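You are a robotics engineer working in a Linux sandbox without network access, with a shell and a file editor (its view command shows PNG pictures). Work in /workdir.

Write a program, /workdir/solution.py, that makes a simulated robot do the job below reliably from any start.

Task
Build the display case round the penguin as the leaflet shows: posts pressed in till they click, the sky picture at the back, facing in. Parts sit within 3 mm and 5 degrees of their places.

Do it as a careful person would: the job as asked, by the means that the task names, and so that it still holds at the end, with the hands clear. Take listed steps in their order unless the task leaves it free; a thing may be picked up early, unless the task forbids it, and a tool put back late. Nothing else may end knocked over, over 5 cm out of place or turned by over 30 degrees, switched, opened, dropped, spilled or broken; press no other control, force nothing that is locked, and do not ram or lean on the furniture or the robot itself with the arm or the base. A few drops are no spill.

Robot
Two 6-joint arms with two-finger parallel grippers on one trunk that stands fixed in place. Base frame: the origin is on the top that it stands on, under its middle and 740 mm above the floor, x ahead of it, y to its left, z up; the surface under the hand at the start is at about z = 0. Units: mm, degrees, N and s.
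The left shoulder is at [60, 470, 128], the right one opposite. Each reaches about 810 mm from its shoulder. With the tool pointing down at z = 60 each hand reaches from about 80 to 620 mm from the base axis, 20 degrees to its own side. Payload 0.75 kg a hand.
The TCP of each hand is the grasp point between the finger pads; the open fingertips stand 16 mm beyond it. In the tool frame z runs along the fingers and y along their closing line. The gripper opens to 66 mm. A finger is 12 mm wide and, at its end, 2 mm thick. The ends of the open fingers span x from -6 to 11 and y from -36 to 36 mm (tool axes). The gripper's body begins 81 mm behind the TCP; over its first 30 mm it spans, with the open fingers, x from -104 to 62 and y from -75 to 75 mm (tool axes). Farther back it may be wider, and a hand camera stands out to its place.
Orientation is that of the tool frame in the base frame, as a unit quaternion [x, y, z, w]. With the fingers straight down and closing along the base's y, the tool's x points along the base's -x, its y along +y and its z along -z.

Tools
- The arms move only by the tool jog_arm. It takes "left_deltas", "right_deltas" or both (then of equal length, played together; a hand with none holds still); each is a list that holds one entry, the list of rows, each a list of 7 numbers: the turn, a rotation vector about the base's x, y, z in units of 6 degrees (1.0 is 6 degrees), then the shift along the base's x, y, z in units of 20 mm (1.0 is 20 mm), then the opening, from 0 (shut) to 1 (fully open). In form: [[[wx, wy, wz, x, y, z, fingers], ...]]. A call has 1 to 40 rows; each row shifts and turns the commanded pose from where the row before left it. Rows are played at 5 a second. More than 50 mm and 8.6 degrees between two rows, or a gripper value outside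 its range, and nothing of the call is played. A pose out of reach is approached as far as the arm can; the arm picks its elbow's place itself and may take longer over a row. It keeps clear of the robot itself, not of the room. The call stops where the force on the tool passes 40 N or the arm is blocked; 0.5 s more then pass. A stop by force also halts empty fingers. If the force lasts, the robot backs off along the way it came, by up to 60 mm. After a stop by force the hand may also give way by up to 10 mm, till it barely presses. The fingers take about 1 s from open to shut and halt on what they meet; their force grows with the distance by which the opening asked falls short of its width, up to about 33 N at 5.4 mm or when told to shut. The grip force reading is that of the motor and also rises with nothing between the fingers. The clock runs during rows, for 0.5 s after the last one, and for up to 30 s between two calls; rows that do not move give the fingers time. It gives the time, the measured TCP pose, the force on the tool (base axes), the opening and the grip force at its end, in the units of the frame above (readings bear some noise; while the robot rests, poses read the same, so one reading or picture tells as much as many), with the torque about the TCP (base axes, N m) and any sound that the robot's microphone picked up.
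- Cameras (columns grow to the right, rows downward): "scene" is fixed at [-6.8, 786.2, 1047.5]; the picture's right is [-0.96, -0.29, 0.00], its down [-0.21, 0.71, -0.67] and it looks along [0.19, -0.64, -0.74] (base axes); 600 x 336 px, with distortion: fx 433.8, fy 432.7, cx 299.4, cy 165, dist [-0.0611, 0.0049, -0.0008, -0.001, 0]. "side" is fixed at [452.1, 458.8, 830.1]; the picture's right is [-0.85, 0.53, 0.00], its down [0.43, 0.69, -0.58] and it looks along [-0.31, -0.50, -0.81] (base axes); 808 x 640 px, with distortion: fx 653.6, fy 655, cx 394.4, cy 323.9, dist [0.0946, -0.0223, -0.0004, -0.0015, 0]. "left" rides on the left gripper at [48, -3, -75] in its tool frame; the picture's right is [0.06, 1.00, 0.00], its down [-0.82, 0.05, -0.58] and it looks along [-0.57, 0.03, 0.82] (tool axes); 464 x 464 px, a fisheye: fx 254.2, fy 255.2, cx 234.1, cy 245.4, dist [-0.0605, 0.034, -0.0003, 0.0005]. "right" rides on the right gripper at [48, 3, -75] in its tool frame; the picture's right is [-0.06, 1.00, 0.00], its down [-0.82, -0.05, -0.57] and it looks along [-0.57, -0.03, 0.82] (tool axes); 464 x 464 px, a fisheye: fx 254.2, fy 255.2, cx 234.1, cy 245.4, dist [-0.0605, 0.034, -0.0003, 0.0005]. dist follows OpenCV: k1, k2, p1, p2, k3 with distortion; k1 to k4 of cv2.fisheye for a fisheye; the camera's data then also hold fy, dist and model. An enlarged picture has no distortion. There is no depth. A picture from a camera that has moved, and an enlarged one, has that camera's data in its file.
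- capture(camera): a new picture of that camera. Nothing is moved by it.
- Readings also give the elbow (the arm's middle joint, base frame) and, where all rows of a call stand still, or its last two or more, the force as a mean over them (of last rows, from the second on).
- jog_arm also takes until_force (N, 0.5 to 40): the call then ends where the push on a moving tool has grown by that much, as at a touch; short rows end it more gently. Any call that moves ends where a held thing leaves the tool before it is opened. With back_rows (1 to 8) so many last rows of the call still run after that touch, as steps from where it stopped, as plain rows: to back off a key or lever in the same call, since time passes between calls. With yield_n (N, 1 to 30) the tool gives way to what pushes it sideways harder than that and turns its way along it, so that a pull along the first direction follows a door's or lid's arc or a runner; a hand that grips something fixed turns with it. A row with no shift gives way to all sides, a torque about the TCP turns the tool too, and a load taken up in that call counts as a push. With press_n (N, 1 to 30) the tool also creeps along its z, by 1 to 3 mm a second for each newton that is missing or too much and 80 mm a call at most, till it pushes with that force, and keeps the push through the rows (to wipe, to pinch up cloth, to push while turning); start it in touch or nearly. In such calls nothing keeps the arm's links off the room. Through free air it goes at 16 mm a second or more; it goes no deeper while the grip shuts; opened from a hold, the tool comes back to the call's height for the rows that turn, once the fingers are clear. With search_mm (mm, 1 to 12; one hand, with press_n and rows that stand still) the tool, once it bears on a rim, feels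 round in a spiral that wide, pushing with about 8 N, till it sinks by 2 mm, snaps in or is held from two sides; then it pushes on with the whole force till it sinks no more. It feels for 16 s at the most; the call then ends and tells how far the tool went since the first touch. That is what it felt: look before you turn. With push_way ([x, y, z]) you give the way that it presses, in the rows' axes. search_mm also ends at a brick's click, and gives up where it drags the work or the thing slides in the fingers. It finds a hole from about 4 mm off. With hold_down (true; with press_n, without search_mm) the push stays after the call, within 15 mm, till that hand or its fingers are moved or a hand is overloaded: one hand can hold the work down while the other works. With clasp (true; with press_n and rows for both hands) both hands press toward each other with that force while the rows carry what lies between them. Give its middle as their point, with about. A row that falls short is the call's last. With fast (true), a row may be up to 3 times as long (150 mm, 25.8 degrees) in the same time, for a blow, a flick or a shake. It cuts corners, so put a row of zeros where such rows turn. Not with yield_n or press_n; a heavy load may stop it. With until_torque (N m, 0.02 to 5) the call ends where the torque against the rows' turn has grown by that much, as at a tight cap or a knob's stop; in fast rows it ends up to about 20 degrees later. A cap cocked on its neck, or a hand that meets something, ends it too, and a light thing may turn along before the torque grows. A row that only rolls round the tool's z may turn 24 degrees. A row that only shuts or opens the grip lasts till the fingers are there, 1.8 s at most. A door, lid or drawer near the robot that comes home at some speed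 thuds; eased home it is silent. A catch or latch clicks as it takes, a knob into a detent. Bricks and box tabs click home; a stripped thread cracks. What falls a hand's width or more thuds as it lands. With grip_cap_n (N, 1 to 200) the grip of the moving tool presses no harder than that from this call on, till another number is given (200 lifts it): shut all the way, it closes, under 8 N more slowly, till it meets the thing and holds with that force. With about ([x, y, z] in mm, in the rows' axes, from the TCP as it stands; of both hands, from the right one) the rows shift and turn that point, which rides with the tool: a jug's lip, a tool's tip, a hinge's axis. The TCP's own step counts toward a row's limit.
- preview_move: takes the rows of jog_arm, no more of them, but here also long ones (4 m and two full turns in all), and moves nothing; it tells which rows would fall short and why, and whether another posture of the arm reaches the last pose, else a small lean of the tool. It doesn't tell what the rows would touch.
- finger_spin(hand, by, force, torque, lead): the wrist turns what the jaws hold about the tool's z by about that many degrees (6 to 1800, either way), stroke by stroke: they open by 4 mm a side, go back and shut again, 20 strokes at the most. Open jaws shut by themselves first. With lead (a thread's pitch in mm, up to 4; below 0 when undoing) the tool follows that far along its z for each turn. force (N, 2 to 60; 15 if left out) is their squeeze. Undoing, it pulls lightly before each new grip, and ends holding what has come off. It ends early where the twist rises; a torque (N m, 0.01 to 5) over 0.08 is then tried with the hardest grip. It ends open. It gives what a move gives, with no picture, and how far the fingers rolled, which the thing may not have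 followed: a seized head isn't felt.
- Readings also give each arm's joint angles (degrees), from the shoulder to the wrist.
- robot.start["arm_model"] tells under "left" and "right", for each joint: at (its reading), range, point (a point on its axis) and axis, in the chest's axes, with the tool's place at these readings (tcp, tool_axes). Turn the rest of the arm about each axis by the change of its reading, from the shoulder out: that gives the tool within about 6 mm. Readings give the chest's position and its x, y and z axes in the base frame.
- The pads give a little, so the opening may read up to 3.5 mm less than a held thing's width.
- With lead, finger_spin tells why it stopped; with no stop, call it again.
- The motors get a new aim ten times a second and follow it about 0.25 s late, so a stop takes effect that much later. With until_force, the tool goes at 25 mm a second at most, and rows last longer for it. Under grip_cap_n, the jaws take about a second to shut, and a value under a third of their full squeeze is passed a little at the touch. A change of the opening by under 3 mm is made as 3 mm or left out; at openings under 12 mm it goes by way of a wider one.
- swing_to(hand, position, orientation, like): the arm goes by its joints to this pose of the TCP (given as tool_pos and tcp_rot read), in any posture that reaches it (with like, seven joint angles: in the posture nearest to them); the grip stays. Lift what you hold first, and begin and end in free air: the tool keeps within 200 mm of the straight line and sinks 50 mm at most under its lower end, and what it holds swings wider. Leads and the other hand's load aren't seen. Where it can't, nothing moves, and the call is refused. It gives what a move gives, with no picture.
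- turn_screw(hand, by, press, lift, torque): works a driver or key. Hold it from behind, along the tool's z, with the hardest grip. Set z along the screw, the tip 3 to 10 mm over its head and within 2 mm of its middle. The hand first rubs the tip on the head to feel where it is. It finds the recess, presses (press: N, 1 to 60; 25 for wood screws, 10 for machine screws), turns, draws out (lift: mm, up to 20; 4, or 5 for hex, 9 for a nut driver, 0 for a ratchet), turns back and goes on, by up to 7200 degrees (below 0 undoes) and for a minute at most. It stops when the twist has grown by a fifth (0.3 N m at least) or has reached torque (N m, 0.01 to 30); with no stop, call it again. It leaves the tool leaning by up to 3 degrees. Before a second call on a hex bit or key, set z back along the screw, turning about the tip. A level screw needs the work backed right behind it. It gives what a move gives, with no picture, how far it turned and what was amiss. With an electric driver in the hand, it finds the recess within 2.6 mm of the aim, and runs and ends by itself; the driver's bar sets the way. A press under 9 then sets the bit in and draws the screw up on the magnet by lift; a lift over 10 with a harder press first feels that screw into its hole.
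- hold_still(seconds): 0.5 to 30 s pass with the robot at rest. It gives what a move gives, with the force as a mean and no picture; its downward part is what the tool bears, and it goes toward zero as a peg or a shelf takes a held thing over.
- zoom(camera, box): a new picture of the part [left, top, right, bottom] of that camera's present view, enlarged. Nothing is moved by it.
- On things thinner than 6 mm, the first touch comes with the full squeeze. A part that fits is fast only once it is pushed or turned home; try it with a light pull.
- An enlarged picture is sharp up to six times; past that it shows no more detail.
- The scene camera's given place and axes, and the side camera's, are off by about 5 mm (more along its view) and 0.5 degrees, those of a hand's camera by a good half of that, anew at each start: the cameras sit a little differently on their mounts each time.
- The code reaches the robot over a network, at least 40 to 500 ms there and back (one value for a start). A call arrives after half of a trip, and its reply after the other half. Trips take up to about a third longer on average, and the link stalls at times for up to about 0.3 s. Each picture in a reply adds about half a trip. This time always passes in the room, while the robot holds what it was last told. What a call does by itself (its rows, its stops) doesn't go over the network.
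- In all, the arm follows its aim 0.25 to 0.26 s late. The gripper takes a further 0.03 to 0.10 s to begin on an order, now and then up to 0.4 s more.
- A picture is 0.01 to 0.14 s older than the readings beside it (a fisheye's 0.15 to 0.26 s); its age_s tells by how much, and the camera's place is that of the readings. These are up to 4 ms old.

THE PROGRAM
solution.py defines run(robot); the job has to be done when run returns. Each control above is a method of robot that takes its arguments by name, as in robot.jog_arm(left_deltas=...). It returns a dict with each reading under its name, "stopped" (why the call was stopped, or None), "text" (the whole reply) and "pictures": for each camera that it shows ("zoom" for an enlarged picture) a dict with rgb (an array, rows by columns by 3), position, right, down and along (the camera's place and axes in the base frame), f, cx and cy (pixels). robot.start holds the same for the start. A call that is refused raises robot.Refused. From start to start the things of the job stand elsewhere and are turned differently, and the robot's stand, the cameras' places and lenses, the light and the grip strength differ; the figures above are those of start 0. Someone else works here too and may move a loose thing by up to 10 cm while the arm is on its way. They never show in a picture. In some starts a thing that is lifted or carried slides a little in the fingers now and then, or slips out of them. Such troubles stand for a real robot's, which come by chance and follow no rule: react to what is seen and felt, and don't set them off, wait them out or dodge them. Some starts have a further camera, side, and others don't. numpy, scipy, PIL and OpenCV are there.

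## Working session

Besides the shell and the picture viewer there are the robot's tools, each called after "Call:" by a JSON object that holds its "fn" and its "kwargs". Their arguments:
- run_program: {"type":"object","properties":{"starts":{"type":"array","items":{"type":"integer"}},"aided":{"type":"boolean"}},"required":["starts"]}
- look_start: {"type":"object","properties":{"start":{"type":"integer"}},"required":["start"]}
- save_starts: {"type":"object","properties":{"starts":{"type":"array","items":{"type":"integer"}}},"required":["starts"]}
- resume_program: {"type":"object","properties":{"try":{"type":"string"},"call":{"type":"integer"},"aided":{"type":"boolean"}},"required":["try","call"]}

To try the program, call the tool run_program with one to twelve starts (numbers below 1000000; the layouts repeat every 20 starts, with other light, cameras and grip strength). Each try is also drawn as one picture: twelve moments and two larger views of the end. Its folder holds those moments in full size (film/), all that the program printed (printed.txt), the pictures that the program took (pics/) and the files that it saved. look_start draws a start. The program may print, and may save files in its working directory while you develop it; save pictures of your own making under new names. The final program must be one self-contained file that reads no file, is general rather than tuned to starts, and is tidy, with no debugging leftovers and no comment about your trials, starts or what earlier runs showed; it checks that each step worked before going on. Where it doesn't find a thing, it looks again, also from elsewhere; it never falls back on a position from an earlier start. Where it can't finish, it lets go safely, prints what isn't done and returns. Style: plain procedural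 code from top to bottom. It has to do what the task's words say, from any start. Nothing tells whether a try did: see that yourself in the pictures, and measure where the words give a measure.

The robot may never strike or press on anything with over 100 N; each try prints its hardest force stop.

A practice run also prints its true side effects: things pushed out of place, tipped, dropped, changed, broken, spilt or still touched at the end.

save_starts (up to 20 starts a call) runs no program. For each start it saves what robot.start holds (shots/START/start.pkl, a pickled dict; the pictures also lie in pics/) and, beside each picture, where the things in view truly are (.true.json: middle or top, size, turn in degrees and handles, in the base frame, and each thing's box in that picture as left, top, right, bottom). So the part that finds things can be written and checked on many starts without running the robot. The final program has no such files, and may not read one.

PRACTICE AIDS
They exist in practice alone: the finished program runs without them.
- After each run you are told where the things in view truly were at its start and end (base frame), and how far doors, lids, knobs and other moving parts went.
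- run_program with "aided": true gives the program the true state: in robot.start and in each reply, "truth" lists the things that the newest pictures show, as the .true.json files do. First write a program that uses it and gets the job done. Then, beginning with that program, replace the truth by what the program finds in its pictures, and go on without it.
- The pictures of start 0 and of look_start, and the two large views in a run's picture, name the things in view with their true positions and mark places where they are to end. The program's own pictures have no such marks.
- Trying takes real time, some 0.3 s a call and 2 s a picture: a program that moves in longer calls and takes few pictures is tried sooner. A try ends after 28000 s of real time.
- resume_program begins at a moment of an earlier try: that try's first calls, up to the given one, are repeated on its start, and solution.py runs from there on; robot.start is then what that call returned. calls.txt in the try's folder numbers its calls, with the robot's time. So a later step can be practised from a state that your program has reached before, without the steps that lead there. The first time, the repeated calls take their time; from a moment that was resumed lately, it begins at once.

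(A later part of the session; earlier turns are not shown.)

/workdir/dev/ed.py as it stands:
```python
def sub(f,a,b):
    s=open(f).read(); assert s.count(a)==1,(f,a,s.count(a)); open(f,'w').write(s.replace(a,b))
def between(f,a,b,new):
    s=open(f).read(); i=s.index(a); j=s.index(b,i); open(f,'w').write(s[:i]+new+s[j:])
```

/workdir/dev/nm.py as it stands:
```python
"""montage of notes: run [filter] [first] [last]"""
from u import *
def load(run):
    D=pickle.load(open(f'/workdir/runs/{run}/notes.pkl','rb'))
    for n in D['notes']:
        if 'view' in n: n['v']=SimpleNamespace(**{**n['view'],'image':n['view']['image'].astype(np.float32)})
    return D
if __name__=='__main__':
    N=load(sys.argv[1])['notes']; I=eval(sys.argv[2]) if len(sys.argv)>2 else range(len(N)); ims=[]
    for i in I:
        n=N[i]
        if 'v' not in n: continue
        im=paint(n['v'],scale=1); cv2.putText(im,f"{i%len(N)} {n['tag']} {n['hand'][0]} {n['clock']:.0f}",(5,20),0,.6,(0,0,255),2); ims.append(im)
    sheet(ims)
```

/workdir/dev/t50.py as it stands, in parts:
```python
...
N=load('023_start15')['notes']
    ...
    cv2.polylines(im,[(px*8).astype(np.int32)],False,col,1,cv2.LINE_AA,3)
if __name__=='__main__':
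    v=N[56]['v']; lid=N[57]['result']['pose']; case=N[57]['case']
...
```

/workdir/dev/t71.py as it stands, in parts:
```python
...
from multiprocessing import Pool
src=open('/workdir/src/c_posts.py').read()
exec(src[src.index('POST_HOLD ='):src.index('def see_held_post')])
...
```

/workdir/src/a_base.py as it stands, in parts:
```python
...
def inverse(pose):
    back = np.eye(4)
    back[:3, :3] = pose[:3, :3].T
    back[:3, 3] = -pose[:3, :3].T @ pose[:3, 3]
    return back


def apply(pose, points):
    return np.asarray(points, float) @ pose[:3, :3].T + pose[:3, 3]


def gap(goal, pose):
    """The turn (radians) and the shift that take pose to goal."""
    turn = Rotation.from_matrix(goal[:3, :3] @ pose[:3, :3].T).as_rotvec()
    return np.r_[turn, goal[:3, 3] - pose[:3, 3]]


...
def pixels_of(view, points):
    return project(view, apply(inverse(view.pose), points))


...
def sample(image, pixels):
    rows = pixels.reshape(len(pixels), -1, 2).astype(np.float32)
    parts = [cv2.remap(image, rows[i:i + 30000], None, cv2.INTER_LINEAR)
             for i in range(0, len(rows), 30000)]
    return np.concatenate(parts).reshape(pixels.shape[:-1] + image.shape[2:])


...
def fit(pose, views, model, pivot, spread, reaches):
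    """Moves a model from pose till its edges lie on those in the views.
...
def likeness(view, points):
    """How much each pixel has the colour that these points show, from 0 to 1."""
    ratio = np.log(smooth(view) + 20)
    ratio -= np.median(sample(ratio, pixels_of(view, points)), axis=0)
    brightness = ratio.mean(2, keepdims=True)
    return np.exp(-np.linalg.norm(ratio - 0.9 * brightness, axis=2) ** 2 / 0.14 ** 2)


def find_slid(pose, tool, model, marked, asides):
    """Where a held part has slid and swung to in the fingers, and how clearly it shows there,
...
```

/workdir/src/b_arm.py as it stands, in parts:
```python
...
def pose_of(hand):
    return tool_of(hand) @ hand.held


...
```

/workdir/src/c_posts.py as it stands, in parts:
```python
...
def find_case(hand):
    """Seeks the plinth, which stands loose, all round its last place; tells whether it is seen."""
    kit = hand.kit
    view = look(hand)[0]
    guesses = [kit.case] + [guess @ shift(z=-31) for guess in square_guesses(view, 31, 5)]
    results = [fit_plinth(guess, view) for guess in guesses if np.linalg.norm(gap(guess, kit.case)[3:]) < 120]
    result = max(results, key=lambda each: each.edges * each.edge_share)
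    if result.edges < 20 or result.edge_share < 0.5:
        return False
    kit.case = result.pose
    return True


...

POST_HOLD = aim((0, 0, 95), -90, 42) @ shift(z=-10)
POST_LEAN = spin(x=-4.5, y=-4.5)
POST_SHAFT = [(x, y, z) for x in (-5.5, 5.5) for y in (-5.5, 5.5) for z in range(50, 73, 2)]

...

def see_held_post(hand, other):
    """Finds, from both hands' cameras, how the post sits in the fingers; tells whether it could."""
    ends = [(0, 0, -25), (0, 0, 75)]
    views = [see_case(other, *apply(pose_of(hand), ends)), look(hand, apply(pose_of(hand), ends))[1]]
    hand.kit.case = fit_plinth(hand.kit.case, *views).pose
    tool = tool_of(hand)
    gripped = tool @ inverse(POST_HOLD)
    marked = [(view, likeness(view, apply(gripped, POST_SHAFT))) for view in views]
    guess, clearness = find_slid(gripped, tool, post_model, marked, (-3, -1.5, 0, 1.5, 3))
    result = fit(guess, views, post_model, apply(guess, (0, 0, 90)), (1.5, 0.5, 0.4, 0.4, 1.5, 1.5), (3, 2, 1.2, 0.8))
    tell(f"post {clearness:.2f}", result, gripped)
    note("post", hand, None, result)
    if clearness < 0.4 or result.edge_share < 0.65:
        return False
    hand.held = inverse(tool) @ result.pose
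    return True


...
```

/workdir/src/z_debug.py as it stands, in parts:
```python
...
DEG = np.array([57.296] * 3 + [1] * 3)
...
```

```bash
cd /workdir; dev/sm 031; grep -vE "glide|slide " runs/031_start308/say.txt | sed -n 1,140p | cut -c1-150
```

```text
203: P P P P | backr | leftl | rightr | frontr | LID     [ 0.03 0. 0.02 0.42 -0.6 -0.2 ]
300: P P P P | backr | leftl | rightr | frontr h0.14 | LID <636  n146 LOST 0>     [-0.1 0.11 -0.01 0.65 -0.66 -0.07]
301: P P P P | backr | leftl | rightr | frontr | LID <661  n160 peck>     [-0.04 -0.02 0.12 0.5 -0.27 -0.22]
302: P P P P | backr | leftl | rightr | frontr | LID <675  n157 peck>     [-0.07 0.01 0. 0.64 -0.55 -0.22]
303: P P P P | backr | leftl | rightr | frontr | LID     [-0.01 0.01 0.12 0.27 -0.53 -0.19]
304: P P P P | backr | leftl | rightr | frontr | LID     [-0.02 0.03 0.02 0.69 -0.58 -0.27]
305: P P P P | backr | leftl | rightr | frontr | LID <688  n158 peck>     [-0.1 0.11 0.01 0.66 -0.6 0.09]
306: P P P P | backr | leftl | rightr | frontr h0.134 | LID     [-0.05 0.04 0.02 0.51 -0.56 -0.29]
307: P P P P | backr | leftr | rightr | frontr | LID     [-0.02 0.01 -0.02 0.16 0.8 -0.19]
308: P P <107  n33 NOT IN> <112  n38 NOT SEEN> <118  n43 NOT SEEN> <124  n48 NOT SEEN> <125  n48 RETRY a post does not go into its socket> P <153  n62 NOT IN> <158  n67 NOT SEEN> <164  n72 NOT SEEN> <170  n77 NOT SEEN> <171  n77 RETRY a post does not go into its socket> P <199  n91 NOT IN> <216  n101 NOT IN> <221  n106 NOT SEEN> <239  n116 NOT IN> <239  n116 RETRY a post does not go into its socket> P <255  n125 NOT SEEN> <261  n130 NOT SEEN> <267  n135 NOT SEEN> <273  n140 NOT SEEN> <274  n140 TROUBLE a post does not go into its socket> <293  n142 peck> <298  n142 peck> 
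309: P P P P | backr | leftl | rightr | frontr | LID <671  n158 peck> <679  n158 peck>     [-0.02 -0.1 -0.04 0.49 -0.29 -0.42]
310: P P P P | backr | leftl | rightr | frontr | LID     [-0.05 -0.02 0.01 0.68 -0.58 -0.21]
   2     2 n-1  fingers 1.0
   5     7 n0   fingers 0.98
   8    12 n2   sky [0.57 0.   0.   0.  ]
  15    24 n3   case [ 0.    0.   -0.06 -0.08 -0.08 -0.  ] e 58 0.94
  15    24 n3   case [  0.     0.    -0.07   0.53 -10.02  -0.  ] e 58 0.94
  15    24 n3   POST [ 52. -52.]
  29    44 n5     taken  l -0.1 0.4 -0.3 | -0.3 0.7 -2.3 F 1.0 -1.1 0.1 w 15.2 28.6
  34    52 n7   case [-0.   -0.   -0.11  0.32  0.19 -0.  ] e 53 0.88
  38    55 n10  case [-0.   -0.    0.02  0.02  0.   -0.  ] e 53 0.88
  40    55 n12  case [-0.   -0.    0.02 -0.01  0.04 -0.  ] e 59 0.88
  40    55 n12  post 0.89 [-0.3  -0.58  0.09  0.86 -0.63  2.53] e 91 0.93
  50    66 n15  case [-0.   -0.   -0.01 -0.05 -0.04 -0.  ] e 51 0.85
  52    66 n17  case [-0.   -0.   -0.01 -0.04  0.02 -0.  ] e 59 0.84
  52    66 n17  post 0.88 [-0.31 -0.54  0.05  0.81 -0.86  2.23] e 91 0.93
  66    84 n18    right  l -2.0 -2.1 0.4 | -0.1 2.5 -10.8 F -2.6 0.6 0.7 w 15.2
  67    86 n18    right  l -0.7 -0.9 0.2 | -0.2 2.8 -12.7 F -1.9 1.7 0.1 w 15.2
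  68    86 n18    right  l -0.5 -0.5 -0.0 | -0.3 3.0 -13.2 F -2.2 1.6 1.1 w 15.2
  69    88 n18    press  l -0.1 -0.1 -0.1 | -0.2 3.2 -13.4 F -0.3 -0.7 6.3 w 15.2 6
  70    89 n18    press  l 0.0 0.0 -0.1 | -0.5 3.8 -13.7 F -0.3 -1.0 11.3 w 15.2 9
  71    90 n18     !! left snap None
  71    90 n18    press  l 0.4 0.0 0.0 | -0.5 3.8 -14.8 F 2.2 -4.5 13.2 w 15.2 12
  72    91 n18  clicked True
  74    96 n18  POST [-52. -52.]
  89   116 n20    taken  l -0.3 -0.0 0.1 | 0.1 -1.3 1.1 F 0.0 0.1 2.5 w 15.2 28.3
  94   124 n22  case [-0.    0.    0.43 -0.72  1.51 -0.  ] e 51 0.93
  98   127 n25  case [-0.    0.   -0.01 -0.03  0.   -0.  ] e 52 0.95
 100   127 n27  case [-0.    0.    0.01  0.01 -0.02 -0.  ] e 60 0.95
 100   127 n27  post 0.86 [ -0.48  -0.7    0.24   2.91  -1.19 -17.69] e 89 0.91
 105   134 n30  case [-0.    0.   -0.    0.    0.02 -0.  ] e 50 0.91
 107   134 n32  case [-0.   -0.   -0.01  0.01  0.03 -0.  ] e 58 0.89
 107   134 n32  post 0.42 [ -2.72  -0.62  -0.28  -4.02 -14.1   -4.31] e 49 0.53
 107   134 n33  NOT IN
 110   138 n35  case [-0.    0.    0.01 -0.02 -0.03 -0.  ] e 52 0.95
 112   138 n37  case [-0.    0.    0.01  0.   -0.01 -0.  ] e 59 0.94
 112   138 n37  post 0.43 [ -0.92  -0.51  -0.65  -0.63  -6.83 -12.64] e 47 0.48
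 112   138 n38  NOT SEEN
 116   144 n40  case [-0.   -0.   -0.02  0.03  0.02 -0.  ] e 51 0.93
 118   144 n42  case [-0.   -0.    0.   -0.   -0.01 -0.  ] e 60 0.94
 118   144 n42  post 0.43 [ -3.05  -0.48  -0.27  -4.08 -13.95  -5.74] e 50 0.54
 118   144 n43  NOT SEEN
 122   149 n45  case [-0.    0.    0.   -0.05 -0.02 -0.  ] e 51 0.93
 124   149 n47  case [-0.    0.    0.01  0.   -0.   -0.  ] e 59 0.94
 124   149 n47  post 0.42 [ -2.32  -0.38  -0.18  -4.23 -13.24  -5.29] e 55 0.60
 124   149 n48  NOT SEEN
 125   153 n48  RETRY a post does not go into its socket
 131   163 n49  case [-0.    0.    0.05 -0.2   0.42 -0.  ] e 45 0.73
 131   163 n49  case [-0.   -0.    0.33 -0.65 12.42 -0.  ] e 45 0.73
 131   163 n49  POST [-52. -52.]
 135   169 n51  case [-0.    0.   -0.06  0.23 -0.41 -0.  ] e 52 0.95
 139   173 n54  case [-0.    0.   -0.   -0.01 -0.   -0.  ] e 52 0.95
 141   173 n56  case [-0.    0.    0.01 -0.   -0.02 -0.  ] e 61 0.95
 141   173 n56  post 0.41 [  0.46  -0.71  -0.28   2.06  -0.79 -17.7 ] e 94 0.96
 151   184 n59  case [-0.    0.   -0.    0.02  0.02 -0.  ] e 51 0.93
 153   184 n61  case [-0.    0.   -0.    0.01  0.01 -0.  ] e 59 0.91
 153   184 n61  post 0.43 [ -0.45   0.08  -0.23  -4.54 -12.71  -5.7 ] e 50 0.54
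 153   184 n62  NOT IN
 156   188 n64  case [-0.  0. -0. -0. -0. -0.] e 50 0.91
 158   188 n66  case [-0.    0.    0.04  0.02 -0.01 -0.  ] e 60 0.92
 158   188 n66  post 0.41 [ -0.66  -0.25  -0.03  -4.2  -12.98  -7.65] e 56 0.60
 158   188 n67  NOT SEEN
 162   193 n69  case [-0.   -0.   -0.04 -0.    0.01 -0.  ] e 51 0.93
 164   193 n71  case [-0.   -0.    0.   -0.   -0.01 -0.  ] e 60 0.94
 164   193 n71  post 0.42 [ -0.85  -0.02  -0.04  -4.5  -13.04  -6.12] e 50 0.54
 164   193 n72  NOT SEEN
 168   199 n74  case [-0.    0.    0.   -0.04 -0.02 -0.  ] e 51 0.93
 170   199 n76  case [-0.    0.    0.01  0.01 -0.01 -0.  ] e 59 0.94
 170   199 n76  post 0.43 [ -0.43  -0.02  -0.09  -4.53 -13.04  -5.63] e 54 0.59
 170   199 n77  NOT SEEN
 171   203 n77  RETRY a post does not go into its socket
 177   213 n78  case [-0.   -0.   -0.07 -0.02  0.43 -0.  ] e 43 0.69
 177   213 n78  case [-0.   -0.    0.2   0.71 11.4  -0.  ] e 43 0.69
 177   213 n78  POST [-52. -52.]
 181   220 n80  case [-0.    0.    0.05  0.06 -0.41 -0.  ] e 51 0.93
 185   223 n83  case [-0.    0.    0.01 -0.02  0.   -0.  ] e 51 0.93
 187   223 n85  case [-0.    0.    0.01 -0.01 -0.02 -0.  ] e 60 0.95
 187   223 n85  post 0.42 [  0.02  -0.37  -0.31   1.68  -1.11 -17.71] e 92 0.94
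 197   234 n88  case [-0.    0.   -0.04 -0.01  0.02 -0.  ] e 52 0.95
 199   234 n90  case [-0.    0.    0.01  0.02  0.02 -0.  ] e 59 0.92
 199   234 n90  post 0.43 [ -0.31   1.14  -0.11  -4.59 -10.31  -8.15] e 41 0.43
 199   234 n91  NOT IN
 202   238 n93  case [-0.    0.    0.02 -0.02 -0.02 -0.  ] e 51 0.93
 204   238 n95  case [-0.  0. -0. -0. -0. -0.] e 59 0.94
 204   238 n95  post 0.42 [ -0.31  -0.28  -0.55   1.63  -0.95 -17.75] e 92 0.94
 214   249 n98  case [-0.    0.   -0.01  0.01 -0.   -0.  ] e 51 0.93
 216   249 n100 case [-0.    0.   -0.01  0.01  0.03 -0.  ] e 59 0.91
 216   249 n100 post 0.42 [ -0.86   0.14  -0.01  -4.82 -11.03  -6.99] e 44 0.47
 216   249 n101 NOT IN
 219   254 n103 case [-0.    0.    0.01 -0.02 -0.04 -0.  ] e 52 0.95
 221   254 n105 case [ 0.   -0.   -0.03  0.05  0.12 -0.  ] e 61 0.94
 221   254 n105 post 0.41 [ -0.62   0.07  -0.11  -4.71 -11.7   -8.24] e 57 0.60
 221   254 n106 NOT SEEN
 225   259 n108 case [-0.   -0.    0.02 -0.   -0.09 -0.  ] e 51 0.93
 227   259 n110 case [-0.    0.    0.02 -0.   -0.03  0.  ] e 59 0.94
 227   259 n110 post 0.43 [ -0.32  -0.19  -0.24   1.9   -1.   -17.75] e 92 0.94
 237   270 n113 case [-0.   -0.   -0.02 -0.01  0.02 -0.  ] e 51 0.93
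 239   270 n115 case [-0.   -0.   -0.01 -0.    0.01 -0.  ] e 59 0.91
 239   270 n115 post 0.43 [-0.3  -0.35 -0.53 -2.42 -7.98 -9.65] e 49 0.50
 239   270 n116 NOT IN
 239   270 n116 RETRY a post does not go into its socket
 245   284 n117 case [-0.   -0.    0.04 -0.22  0.44 -0.  ] e 44 0.71
 245   284 n117 case [-0.   -0.    0.27 -0.93 11.31 -0.  ] e 44 0.71
 245   284 n117 POST [-52. -52.]
 249   290 n119 case [-0.    0.   -0.03  0.22 -0.45 -0.  ] e 52 0.95
 253   294 n122 case [-0.    0.    0.01 -0.01  0.01 -0.  ] e 50 0.91
 255   294 n124 case [-0.    0.    0.01  0.01  0.   -0.  ] e 60 0.92
 255   294 n124 post 0.41 [ -0.11   0.08  -0.17  -4.28 -11.55  -7.66] e 43 0.46
 255   294 n125 NOT SEEN
 259   299 n127 case [-0.   -0.   -0.03 -0.    0.01 -0.  ] e 51 0.93
 261   299 n129 case [-0.    0.    0.03 -0.   -0.04  0.  ] e 59 0.94
 261   299 n129 post 0.42 [ -0.69  -0.11  -0.68  -1.28  -6.04 -12.98] e 48 0.49
 261   299 n130 NOT SEEN
 265   304 n132 case [-0.    0.   -0.01 -0.05  0.01 -0.  ] e 50 0.91
 267   304 n134 case [-0.    0.    0.01  0.01  0.01 -0.  ] e 59 0.92
 267   304 n134 post 0.41 [-0.06  0.08 -0.49 -2.69 -8.19 -9.59] e 44 0.45
 267   304 n135 NOT SEEN
 271   309 n137 case [-0.   -0.   -0.02 -0.05 -0.03 -0.  ] e 34 0.87
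 273   309 n139 case [-0.    0.    0.03  0.07  0.02 -0.  ] e 44 0.90
 273   309 n139 post 0.41 [  0.89  -0.18  -0.36  -2.12  -6.8  -10.55] e 45 0.46
 273   309 n140 NOT SEEN
 274   313 n140 TROUBLE a post does not go into its socket
 293   339 n142 peck
 298   344 n142 peck
 313   360 n142   back   l 0.2 0.1 0.0 | -0.9 1.6 -0.1 F 1.1 -0.3 2.8 w 15.2
```

```bash
cd /workdir/dev; cat t70.py; python3 nm.py 308 2>/dev/null; python3 nm.py 031_start308 "[25,27,30,32,35,37,54,56]"
```

```text
from t50 import *
ims=[]
for run,i in eval(sys.argv[1]):
    N=load(run)['notes']; n=N[i]; assert n['tag']=='post'
    for k in (i-3,i-1):
        v=N[k]['v']; im=paint(v,scale=1); draw(im,v,n['result']['pose'],(-8,-8,0,8,8,124),(255,0,255),1)
        ims.append(im)
sheet(ims)
```

View /workdir/dev/t.png

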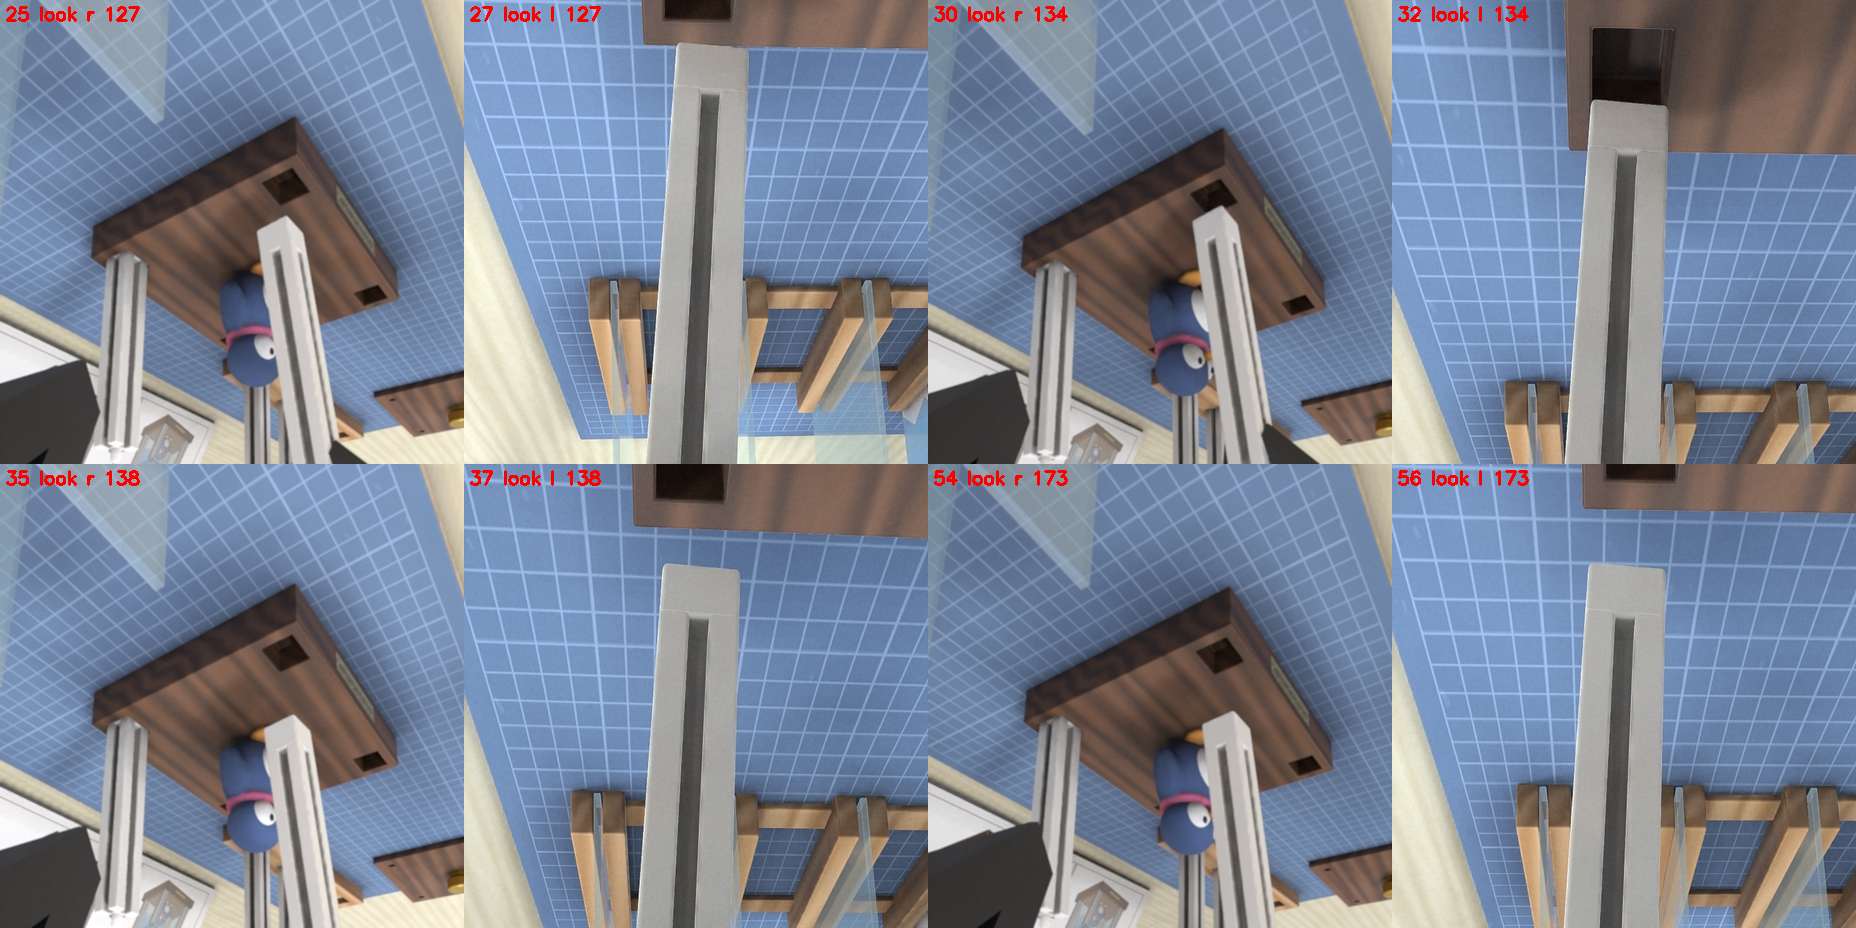

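```bash
cd /workdir/dev; cat > t90.py <<'EOF'
from t50 import *
import glob
from multiprocessing import Pool
src=open('/workdir/src/c_posts.py').read()
exec(src[src.index('POST_HOLD ='):src.index('def see_held_post')])
SH=[(x, y, z) for x in (-5.5, 5.5) for y in (-5.5, 5.5) for z in range(40, 66, 2)]
def one(run):
    run=run.split('/')[-1]; N=load(run)['notes']; out=[]
    for i,n in enumerate(N):
        if n['tag']!='post': continue
        views=[N[i-3]['v'],N[i-1]['v']]; tool=n['pose']; g=tool@inverse(POST_HOLD); prior=tool@n['held']
        marked=[(v,likeness(v,apply(prior,SH))) for v in views]
        guess,c=find_slid(g,tool,post_model,marked,(-3,-1.5,0,1.5,3))
        r=fit(guess,views,post_model,apply(guess,(0,0,90)),(1.5,.5,.4,.4,1.5,1.5),(3,2,1.2,.8))
        br=[np.percentile(sample(v.image,pixels_of(v,apply(prior,SH))).mean(1),[25,50]) for v in views]
        out.append((run,i,c,r.edge_share,n['result']['edge_share'],gap(r.pose,n['result']['pose'])*DEG,gap(r.pose,g)*DEG,np.ravel(br)))
    return out
if __name__=='__main__':
    with Pool(2) as p: R=sum(p.map(one,sorted(glob.glob('/workdir/runs/029*')+glob.glob('/workdir/runs/03[01]*'))),[])
    print(len(R)); print(np.percentile([r[2:5] for r in R],[0,1,5,50],axis=0)); print(np.percentile([r[7] for r in R],[0,1,5,50],axis=0))
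    for r in R:
        if r[2]<.65 or r[3]<.75 or np.abs(r[5]).max()>.6: print(r[0],r[1],np.array(r[2:5]),r[5],r[6])
EOF
time python3 t90.py
```

```text
303
[[0.55 0.77 0.43]
 [0.62 0.78 0.46]
 [0.77 0.79 0.62]
 [0.86 0.92 0.92]]
[[ 44.93 103.15  82.94  83.55]
 [ 55.23 108.71  94.8   95.58]
 [ 70.62 122.2  114.46 116.1 ]
 [108.48 159.09 157.19 158.47]]
029_start215 18 [0.62 0.99 0.99] [0. 0. 0. 0. 0. 0.] [ 0.49 -0.73  0.31  0.75 -0.22  1.1 ]
030_start205 58 [0.61 0.85 0.85] [0. 0. 0. 0. 0. 0.] [ 1.07 -0.33  0.29  0.55  1.25  1.37]
030_start215 18 [0.62 1.   1.  ] [0. 0. 0. 0. 0. 0.] [ 0.53 -0.7   0.35  0.94  1.02 -0.19]
030_start227 18 [0.55 1.   1.  ] [-0.07  0.01  0.02  0.   -0.02 -0.  ] [-0.01 -0.56  0.16  0.68  1.34  0.69]
031_start301 58 [0.8 0.9 0.9] [ 1.04  0.09  0.2  -0.01  0.2   0.1 ] [1.09 0.05 0.1  0.03 0.59 1.13]
031_start308 33 [0.85 0.94 0.53] [  2.44  -0.     0.61   6.84  13.08 -13.32] [ -0.28  -0.63   0.32   2.82  -1.02 -17.63]
031_start308 38 [0.89 0.92 0.48] [ 0.28 -0.11  0.35  3.12  5.7  -5.  ] [ -0.64  -0.63  -0.3    2.49  -1.12 -17.63]
031_start308 43 [0.87 0.92 0.54] [  2.79  -0.13   0.25   6.5   13.03 -11.94] [ -0.26  -0.61  -0.03   2.42  -0.92 -17.68]
031_start308 48 [0.89 0.93 0.6 ] [  1.69  -0.17  -0.13   6.6   11.99 -12.33] [ -0.63  -0.54  -0.32   2.37  -1.25 -17.62]
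031_start308 62 [0.86 0.93 0.54] [  0.39  -0.44   0.49   6.61  11.58 -12.06] [ -0.06  -0.36   0.26   2.07  -1.13 -17.76]
031_start308 67 [0.88 0.94 0.6 ] [ -0.01  -0.06  -0.32   6.04  11.64 -10.12] [ -0.67  -0.31  -0.35   1.84  -1.34 -17.77]
031_start308 72 [0.9  0.91 0.54] [  0.22  -0.29  -0.28   6.43  11.94 -11.58] [ -0.62  -0.31  -0.32   1.93  -1.1  -17.7 ]
031_start308 77 [0.9  0.92 0.59] [ -0.03  -0.25   0.05   6.41  11.69 -12.15] [ -0.47  -0.27  -0.04   1.88  -1.36 -17.77]
031_start308 91 [0.87 0.91 0.43] [ 0.12 -1.31  0.35  6.35  9.2  -9.63] [ -0.19  -0.17   0.23   1.76  -1.11 -17.78]
031_start308 101 [0.86 0.93 0.47] [  0.79  -0.28   0.23   6.54  10.25 -10.82] [ -0.08  -0.14   0.22   1.71  -0.78 -17.81]
031_start308 106 [0.88 0.9  0.6 ] [  0.05  -0.14  -0.16   6.12  11.47 -10.32] [ -0.56  -0.07  -0.27   1.41  -0.23 -18.55]
031_start308 116 [0.86 0.92 0.5 ] [ 0.23  0.25  0.78  4.06  6.99 -8.17] [ -0.08  -0.11   0.25   1.63  -0.99 -17.82]
031_start308 125 [0.88 0.9  0.46] [  0.15  -0.15   0.4    5.75  10.97 -10.12] [  0.04  -0.07   0.23   1.47  -0.58 -17.78]
031_start308 130 [0.91 0.89 0.49] [ 0.16  0.08  0.51  2.78  4.97 -4.9 ] [ -0.53  -0.03  -0.18   1.5   -1.07 -17.88]
031_start308 135 [0.86 0.91 0.45] [-0.36 -0.09  0.25  4.16  7.46 -8.16] [ -0.42  -0.01  -0.24   1.48  -0.74 -17.75]
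031_start308 140 [0.88 0.92 0.46] [-1.46  0.19  0.02  3.59  5.94 -7.2 ] [ -0.57   0.01  -0.34   1.47  -0.86 -17.75]
031_start310 58 [0.79 0.93 0.92] [-1.19  0.22 -0.37 -0.07 -0.18 -0.08] [ 0.91  0.13 -0.1  -0.04  1.62 -0.39]
real	5m2.022s
user	6m51.804s
sys	1m54.481s
```

```bash
cd /workdir/src; PYTHONPATH=../dev python3 - <<'EOF'
from ed import *
sub('c_posts.py','for z in range(50, 73, 2)]','for z in range(40, 66, 2)]')
sub('c_posts.py','likeness(view, apply(gripped, POST_SHAFT))','likeness(view, apply(pose_of(hand), POST_SHAFT))')
EOF
cd ../dev; cat > t91.py <<'EOF'
from u import *
import glob
for run in sorted(glob.glob('/workdir/runs/02[6789]*')+glob.glob('/workdir/runs/03*')):
    try: N=pickle.load(open(run+'/notes.pkl','rb'))['notes']
    except Exception as e: continue
    last=None
    for i,n in enumerate(N):
        if n['tag'] not in('post','pane','lid') or 'result' not in n: continue
        if n['tag']=='lid':
            if n['hand']=='right' and N[i-1]['hand']=='right': continue
        if n['result']['edge_share']<.7: continue
        e=gap(n['result']['pose'],n['pose']@n['held'])*DEG
        if np.linalg.norm(e[3:])>5: print(run.split('/')[-1],i,n['tag'],e,round(n['result']['edge_share'],2))
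EOF
python3 t91.py; grep -H "^.* lid \[" ../runs/02[6-9]*/say.txt ../runs/03*/say.txt | python3 -c "
import sys,re
for l in sys.stdin:
    m=re.search(r'lid \[(.*)\] e (\d+) (\S+)',l); v=[float(x) for x in m.group(1).split()]
    if float(m.group(3))>.55 and (abs(v[5])>3 or max(abs(v[0]),abs(v[1]))>3): print(l.strip()[8:])
"
```

```text
026_start108 77 post [ 6.39  0.38 -0.2   0.04  5.56 -3.27] 0.76
026_start108 82 post [-6.52 -0.51  0.73  0.42 -5.6   4.34] 0.93
026_start112 12 post [  1.29  -0.3   -0.32   1.49   0.22 -18.25] 0.91
027_start109 93 pane [-0.61 -1.88  0.1   5.26 -0.37 -4.46] 0.9
028_start204 33 post [  0.69   0.12  -0.15   0.89  -0.52 -14.9 ] 0.94
028_start211 13 post [  0.11  -0.29  -0.25   1.63   0.43 -14.66] 0.95
028_start211 18 post [-0.03 -0.03  0.12 -0.43  0.11  5.79] 0.86
028_start211 23 post [-1.57 -0.28 -0.16  0.1  -1.42  7.5 ] 0.96
028_start211 33 post [-0.3   0.28 -0.09  0.05 -0.53 -7.1 ] 0.85
028_start211 38 post [-0.45 -0.   -0.11 -0.53 -0.29  5.78] 0.89
028_start211 67 post [-0.14 -0.38  0.17  0.08  0.62  7.34] 0.9
028_start211 72 post [ 0.78  0.69 -0.15 -0.56  0.51 -8.14] 0.88
028_start211 111 post [-0.72 -0.63  0.19  0.5  -0.48  7.45] 0.9
028_start211 116 post [ 1.61  0.73 -0.02 -0.78  1.86 -6.38] 0.9
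028_start217 43 post [-0.01 -1.12  0.21  1.31 -0.51  5.95] 0.79
028_start217 153 pane [-3.74  0.18 -0.02 -0.18 -4.88  1.34] 0.95
029_start211 113 pane [-0.06 -2.73 -0.16  6.35 -0.3  -4.83] 0.86
029_start215 130 pane [-0.12  2.64  0.26 -5.44 -0.23  2.71] 0.83
029_start218 113 pane [ 0.13 -1.26 -0.46  3.94 -0.33 -6.94] 0.93
029_start229 13 post [  0.63  -0.89   0.29   2.86  -0.8  -14.32] 0.93
030_start203 93 pane [-0.12  0.39  0.09  1.61  0.05  6.76] 0.84
030_start223 93 pane [ 0.36 -4.05  0.23  6.56  0.76 -9.43] 0.84
030_start224 93 pane [-0.17  0.52 -0.23  0.17  0.25  5.36] 0.96
030_start236 58 post [ 1.37  0.01  0.43  0.96 -0.54 -8.4 ] 0.79
031_start302 58 post [-0.41 -0.61 -0.27  2.17  0.23 -9.34] 0.93
031_start302 93 pane [-0.03 -3.42 -0.17  6.62  0.08 -5.96] 0.99
031_start302 133 pane [ 2.69 -0.08 -0.24  0.09  1.37 -6.21] 0.94
031_start305 133 pane [ 2.23 -0.03 -0.22 -0.1   2.21 -5.21] 1.0
031_start307 112 pane [-0.   -1.93 -0.37  3.46 -0.24 -5.79] 0.85
031_start308 28 post [ -0.48  -0.7    0.24   2.91  -1.19 -17.69] 0.91Traceback (most recent call last):
  File "<string>", line 4, in <module>
    m=re.search(r'lid \[(.*)\] e (\d+) (\S+)',l); v=[float(x) for x in m.group(1).split()]
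                                                     ~~~~~^^^
ValueError: could not convert string to float: '1.91]'
```

```bash
cd /workdir/dev; grep -H "^.* lid \[" ../runs/02[6-9]*/say.txt ../runs/03*/say.txt | python3 -c "
import sys,re
for l in sys.stdin:
    m=re.search(r'lid \[([^\]]*)\] e (\d+) (\S+)$',l.strip())
    if not m: continue
    v=[float(x) for x in m.group(1).split()]
    if float(m.group(3))>.55 and (abs(v[5])>3 or max(abs(v[0]),abs(v[1]))>3): print(l.strip()[8:])
"; grep -E "^.{0,20}(case|posts) " ../runs/031_start304/say.txt | cut -c1-90 | awk '{print}' | python3 -c "
import sys,re
for l in sys.stdin:
    m=re.search(r'\[([^\]]*)\]',l); v=[float(x) for x in m.group(1).split()]
    if max(map(abs,v))>.5: print(l.strip())
"; sed -n '/POST \[ 52. -52/,/clicked/p' ../runs/031_start304/say.txt | cut -c1-120
```

```text
028_start202/say.txt: 623   669 n145 lid [ 1.33 -0.57 -1.62  0.29 -0.36  3.13] e 82 0.91
028_start202/say.txt: 626   673 n146 lid [-1.22  0.6   0.02  0.16 -0.49 -3.11] e 84 0.99
028_start204/say.txt: 654   863 n150 lid [-0.95 -0.41  0.35  0.02 -0.37  5.18] e 111 0.62
028_start206/say.txt: 636   741 n146 lid [-0.88 -0.95  0.43  1.7   0.58  4.85] e 76 0.84
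028_start206/say.txt: 639   746 n147 lid [-0.06  3.41 -1.16 -0.65  3.98 -3.14] e 71 0.88
028_start210/say.txt: 701   706 n165 lid [-2.09 -8.37  2.83  5.8  -2.99 -0.94] e 48 0.61
028_start210/say.txt: 703   708 n166 lid [ 0.28 -2.08 -1.93  1.14  0.21  4.33] e 73 0.83
028_start210/say.txt: 731   743 n172 lid [ 0.63 -0.96  2.18  8.43 10.11  8.78] e 114 0.63
028_start214/say.txt: 643   672 n146 lid [-1.16 -0.26  0.07 -1.27 -0.98 -3.09] e 74 0.93
028_start214/say.txt: 666   700 n150 lid [-1.03 -0.93  0.52 -1.12 -1.63  3.84] e 128 0.71
028_start216/say.txt: 663   766 n150 lid [ 0.54 -3.83  1.19 -3.37 -0.22  9.42] e 141 0.78
029_start205/say.txt: 672   742 n157 lid [-0.5  -0.54 -0.78  0.34 -1.09  3.93] e 78 0.89
029_start205/say.txt: 700   779 n163 lid [ 0.15 -0.98  0.45  2.08  1.61  3.47] e 137 0.76
029_start211/say.txt: 626   746 n147 lid [-0.16 -1.34 -1.15  0.23  0.92  4.75] e 76 0.86
029_start211/say.txt: 629   751 n148 lid [-1.18  3.53 -1.08 -0.35  3.21 -3.3 ] e 69 0.86
029_start217/say.txt: 635   681 n146 lid [-0.03 -5.71  1.52 -0.38 -1.91  0.59] e 81 0.90
029_start217/say.txt: 637   684 n147 lid [-0.83 -5.93  1.7  -0.26 -0.29  1.24] e 83 0.92
029_start219/say.txt: 630   692 n146 lid [-1.93 -1.73 -0.29  0.1  -1.81  3.19] e 80 0.91
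029_start219/say.txt: 633   696 n147 lid [ 2.26  1.63  0.1  -0.04  0.25 -3.58] e 83 1.00
029_start219/say.txt: 656   726 n151 lid [-0.75 -0.31  0.38  7.43  5.76  5.4 ] e 130 0.72
029_start228/say.txt: 678   734 n152 lid [ 3.3  -0.3  -1.45  0.95  1.26  2.71] e 48 0.86
029_start229/say.txt: 631   946 n146 lid [ 0.45 -4.72 -0.1  -0.37 -0.43  0.5 ] e 84 0.93
029_start229/say.txt: 633   949 n147 lid [-1.06 -4.85  0.12  1.17  1.    2.42] e 86 0.96
029_start229/say.txt: 636   954 n148 lid [ 0.97  0.24 -0.42 -1.35  0.72 -3.37] e 78 0.95
029_start229/say.txt: 658  1000 n152 lid [-0.16 -3.31  2.89 -1.41 -6.28 -0.5 ] e 135 0.75
029_start232/say.txt: 629   651 n145 lid [-0.47 -0.18 -0.21  1.03 -3.78  3.05] e 55 0.61
029_start232/say.txt: 633   656 n147 lid [-0.29 -6.76 -3.05 -2.23 -2.9  -0.82] e 49 0.63
029_start232/say.txt: 661   692 n153 lid [-0.55 -0.28  0.41  2.15  1.6   5.34] e 114 0.63
030_start205/say.txt: 678   743 n167 lid [-0.42 -0.61 -0.8   1.63  0.04  4.04] e 76 0.86
030_start223/say.txt: 642   802 n148 lid [ 0.41 -0.08 -0.39 -1.92  1.86 -3.38] e 70 0.92
030_start224/say.txt: 663   705 n151 lid [-1.14 -0.61  0.18 -2.09 -0.95  3.27] e 112 0.62
030_start226/say.txt: 630   830 n146 lid [-3.73 -0.27  1.07  1.28  1.22  4.93] e 70 0.80
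030_start226/say.txt: 632   832 n147 lid [-1.39 -1.38  0.59  0.96 -1.26  5.2 ] e 78 0.90
030_start226/say.txt: 635   837 n148 lid [ 0.27  4.18 -1.7  -0.48  4.24 -3.4 ] e 67 0.87
030_start227/say.txt: 700   822 n165 lid [-1.7  -1.09  0.16 -1.31 -1.79  5.22] e 146 0.81
030_start236/say.txt: 695   877 n156 lid [-1.55 -8.15 -5.06  1.82 -8.4  -0.09] e 51 0.59
030_start236/say.txt: 697   879 n157 lid [-0.64 -0.86  0.98 -0.27 -1.    3.95] e 78 0.87
030_start236/say.txt: 697   879 n157 lid [-2.08 -7.87  2.5   2.33  0.41 -0.82] e 41 0.57
030_start236/say.txt: 725   921 n163 lid [ 0.09 -0.86  1.13 -4.74  1.32  8.86] e 124 0.69
030_start237/say.txt: 646   710 n146 lid [-0.18 -5.45  1.44 -0.15 -0.91  0.63] e 87 0.97
030_start237/say.txt: 648   713 n147 lid [-0.71 -6.24  1.63 -0.38  1.46  1.66] e 87 0.97
031_start300/say.txt: 639   688 n148 lid [-0.41 -0.61  0.38 -0.86 -1.55 -3.52] e 81 0.90
031_start300/say.txt: 661   718 n152 lid [-0.6  -0.53 -0.14  0.89  1.27 -5.7 ] e 137 0.76
031_start301/say.txt: 611   820 n148 lid [-1.55 -7.4  -1.68 -3.39 -6.65  0.12] e 46 0.57
031_start303/say.txt: 631   759 n147 lid [-0.82 -6.57  0.96  0.36 -2.01 -0.45] e 39 0.57
031_start304/say.txt: 668   834 n151 lid [-1.52 -0.62  0.14  0.23 -1.83  4.58] e 125 0.69
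031_start305/say.txt: 639   685 n147 lid [-0.61 -0.71 -0.86  0.21 -0.11  3.6 ] e 84 0.95
031_start305/say.txt: 642   689 n148 lid [ 0.49  1.41 -0.37 -0.79  1.22 -3.57] e 77 0.97
031_start305/say.txt: 666   719 n152 lid [ 0.2  -1.03  0.77  2.24  2.4   5.21] e 130 0.72
031_start306/say.txt: 631   754 n147 lid [-0.6  -0.21  0.51 -0.18  1.09  3.5 ] e 84 0.93
031_start307/say.txt: 632   696 n146 lid [ 0.87 -0.75 -0.67  0.78 -1.26  3.68] e 70 0.93
031_start309/say.txt: 621   654 n146 lid [ 0.27 -4.66 -0.15 -1.12  0.24  0.09] e 85 0.94
031_start309/say.txt: 623   656 n147 lid [-1.21 -4.99  0.17 -0.9  -0.61  2.23] e 84 0.93
031_start309/say.txt: 626   661 n148 lid [ 1.24  0.23 -0.39 -1.43  0.59 -3.17] e 79 0.98
031_start310/say.txt: 636   903 n146 lid [-1.52 -1.01 -1.3   0.48  0.54  3.24] e 77 0.88
031_start310/say.txt: 638   906 n147 lid [-0.35 -1.6  -1.71  0.6  -0.07  3.43] e 73 0.83
031_start310/say.txt: 667   954 n154 lid [ 0.97 -1.3   1.56  7.51  8.6   6.86] e 128 0.71
15    24 n3   case [  0.     0.    -0.17  -1.23 -12.23  -0.  ] e 58 0.94
35    54 n7   case [-0.   -0.    0.15  0.69  0.35 -0.  ] e 57 0.95
100   137 n22  case [-0.   -0.   -0.13 -1.85  2.08 -0.  ] e 52 0.95
168   222 n37  case [ 0.   -0.   -0.7  -1.22  0.5  -0.  ] e 34 0.92
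232   301 n52  case [ 0.   -0.   -0.87 -1.6   1.75 -0.  ] e 32 0.86
282   365 n64  case [ 0.   -0.    0.58  0.38  0.24 -0.  ] e 38 0.61
282   365 n64  case [  0.     0.     2.5   -2.54 -12.45  -0.  ] e 26 0.42
282   365 n64  case [ -0.    -0.     1.58   1.35 -11.29   0.  ] e 20 0.33
311   401 n71  posts [-0.    0.   -0.28 -0.75  0.7   0.  ] e 173 0.91
396   506 n92  posts [ 0.    0.    0.14  0.03 -0.68 -0.  ] e 145 0.76
407   516 n97  posts [ 0.    0.   -0.32 -0.11  0.58 -0.  ] e 128 0.81
433   544 n102 posts [ 0.    0.    0.29  0.08 -0.51 -0.  ] e 156 0.80
  15    24 n3   POST [ 52. -52.]
  22    35 n5     glide  l 0.1 0.2 -0.3 | -0.8 16.3 17.2 F 0.7 0.5 1.2 0
  23    37 n5     glide  l 0.2 0.3 -0.2 | -0.8 12.1 14.1 F 0.4 -0.1 1.8 0.9
  24    38 n5     glide  l 0.2 0.3 -0.1 | -0.1 8.3 10.2 F 0.8 1.3 2.3 1.5
  25    39 n5     glide  l 0.1 0.3 -0.1 | -0.6 5.3 5.9 F 0.9 0.3 3.0 2.2
  26    40 n5     glide  l 0.2 0.2 -0.0 | 0.5 2.8 2.1 F 0.6 -0.4 1.7 1.2
  27    41 n5     glide  l 0.2 0.3 -0.3 | -0.6 0.7 0.9 F 1.0 0.8 1.2 0.5
  28    42 n5     glide  l 0.1 0.2 -0.2 | -0.5 0.2 0.5 F 1.1 0.4 2.1 1.0
  30    46 n5     taken  l -0.1 0.3 -0.0 | -0.4 -0.3 -0.4 F 1.6 0.3 4.2 w 15.1 32.4
  35    54 n7   case [-0.   -0.    0.15  0.69  0.35 -0.  ] e 57 0.95
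  39    58 n10  case [-0.   -0.    0.02  0.    0.   -0.  ] e 53 0.88
  41    58 n12  case [-0.   -0.   -0.03 -0.04  0.03 -0.  ] e 60 0.91
  41    58 n12  post 0.83 [ 0.28 -0.71  0.25  1.16  1.01  0.34] e 91 0.93
  42    62 n13    glide  l -0.1 -0.6 -0.6 | -2.6 -2.1 24.2 F 1.2 -0.9 1.8 0
  43    64 n13    glide  l -0.0 -0.5 -0.6 | -2.3 -2.7 19.5 F 0.1 -0.7 2.5 0.3
  44    65 n13    glide  l 0.0 -0.2 -0.4 | -1.7 -0.4 13.3 F 0.9 -1.0 1.5 0
  45    66 n13    glide  l -0.1 -0.1 -0.1 | -1.7 0.3 8.9 F 1.4 0.1 2.8 0.5
  46    67 n13    glide  l -0.1 -0.1 -0.1 | -1.2 0.3 5.0 F -0.4 -0.5 1.8 0.6
  47    68 n13    glide  l -0.1 -0.1 -0.1 | -0.7 0.1 3.0 F 1.0 -0.4 2.0 0.8
  48    69 n13    glide  l -0.1 0.0 -0.2 | -0.7 0.2 1.7 F 0.6 -0.8 2.1 1.0
  49    70 n13    glide  l 0.1 -0.0 -0.0 | -0.0 0.5 -1.2 F 0.1 0.0 0.8 0
  51    70 n15  case [-0.   -0.    0.01 -0.03 -0.03 -0.  ] e 50 0.83
  53    70 n17  case [ 0.   -0.   -0.17 -0.21  0.04 -0.  ] e 59 0.86
  53    70 n17  post 0.80 [ 0.21 -0.69  0.07  1.06  0.98  0.06] e 90 0.92
  54    75 n18    glide  l -0.3 -0.1 -0.3 | 0.6 -0.7 12.7 F 0.5 -0.4 1.3 1.8
  55    76 n18    glide  l -0.4 -0.0 -0.4 | 0.4 -0.4 9.8 F -0.4 -0.9 2.1 1.8
  56    77 n18    glide  l -0.4 -0.0 -0.4 | 0.1 -0.3 7.0 F 1.6 -0.8 2.2 2.0
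  57    79 n18    glide  l -0.2 -0.1 0.1 | 1.4 0.7 3.2 F 2.0 0.2 1.6 1.3
  58    80 n18    glide  l -0.1 -0.1 0.2 | 1.8 1.0 1.4 F 0.4 -0.6 2.3 0.9
  59    81 n18    glide  l -0.1 -0.1 0.3 | 1.9 0.9 0.2 F 1.0 -0.4 1.6 0.9
  60    82 n18    slide  l -0.1 -0.3 0.2 | 3.1 0.0 0.0 F 3.8 -5.2 0.5 w 15.1
  61    83 n18    slide  l -0.2 -0.3 0.4 | 2.9 0.2 0.1 F 4.3 -5.3 1.9 w 15.1
  62    84 n18    slide  l -0.3 -0.4 0.3 | 2.3 0.6 0.0 F 5.1 -4.5 1.4 w 15.1
  63    86 n18    slide  l -0.2 -0.4 0.4 | -0.4 0.5 -1.9 F 5.1 -5.9 1.1 w 15.1
  64    87 n18    slide  l -0.3 -0.7 -0.1 | -0.5 0.4 -2.2 F 2.7 -0.6 2.2 w 15.1
  65    88 n18    slide  l -0.4 -0.7 0.1 | -0.3 0.2 -2.3 F 1.7 -1.1 2.9 w 15.1
  66    89 n18    slide  l -0.2 -0.5 0.1 | -0.1 0.8 -2.9 F 1.3 -0.4 2.7 w 15.1
  67    90 n18    slide  l -0.2 -0.5 0.1 | -0.1 0.8 -3.0 F 0.9 -0.4 3.9 w 15.1
  68    91 n18    slide  l -0.2 -0.6 0.1 | -0.1 0.9 -3.4 F 2.4 -0.2 3.2 w 15.1
  69    92 n18    glide  l -0.3 -0.2 0.2 | -0.2 0.2 1.0 F 0.8 0.0 2.6 0
  70    94 n18    glide  l -0.3 -0.1 0.1 | -0.4 0.2 0.5 F 0.8 -0.1 3.0 0.7
  71    95 n18    right  l -2.2 -2.1 -0.1 | -0.9 1.5 -10.2 F -0.9 1.6 4.1 w 15.1
  72    96 n18    right  l -0.8 -1.0 -0.1 | -1.3 2.0 -11.8 F -1.1 0.7 1.9 w 15.1
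  73    97 n18    right  l -0.3 -0.3 -0.3 | -1.4 2.0 -12.4 F -1.6 2.3 0.9 w 15.1
  74    98 n18    press  l 0.0 -0.2 -0.1 | -1.4 2.7 -12.9 F 0.0 0.5 5.9 w 15.1 6
  75    99 n18    press  l 0.1 -0.1 0.0 | -1.6 3.2 -13.0 F 1.3 0.3 12.8 w 15.1 9
  76   100 n18    press  l 0.1 0.1 0.1 | -1.7 3.3 -13.1 F 0.3 0.3 15.1 w 15.1 12
  77   102 n18     !! left snap None
  77   102 n18    press  l 0.0 0.3 0.3 | -1.5 2.1 -14.1 F 4.6 -6.2 17.1 w 15.1 15
  78   103 n18  clicked True
```

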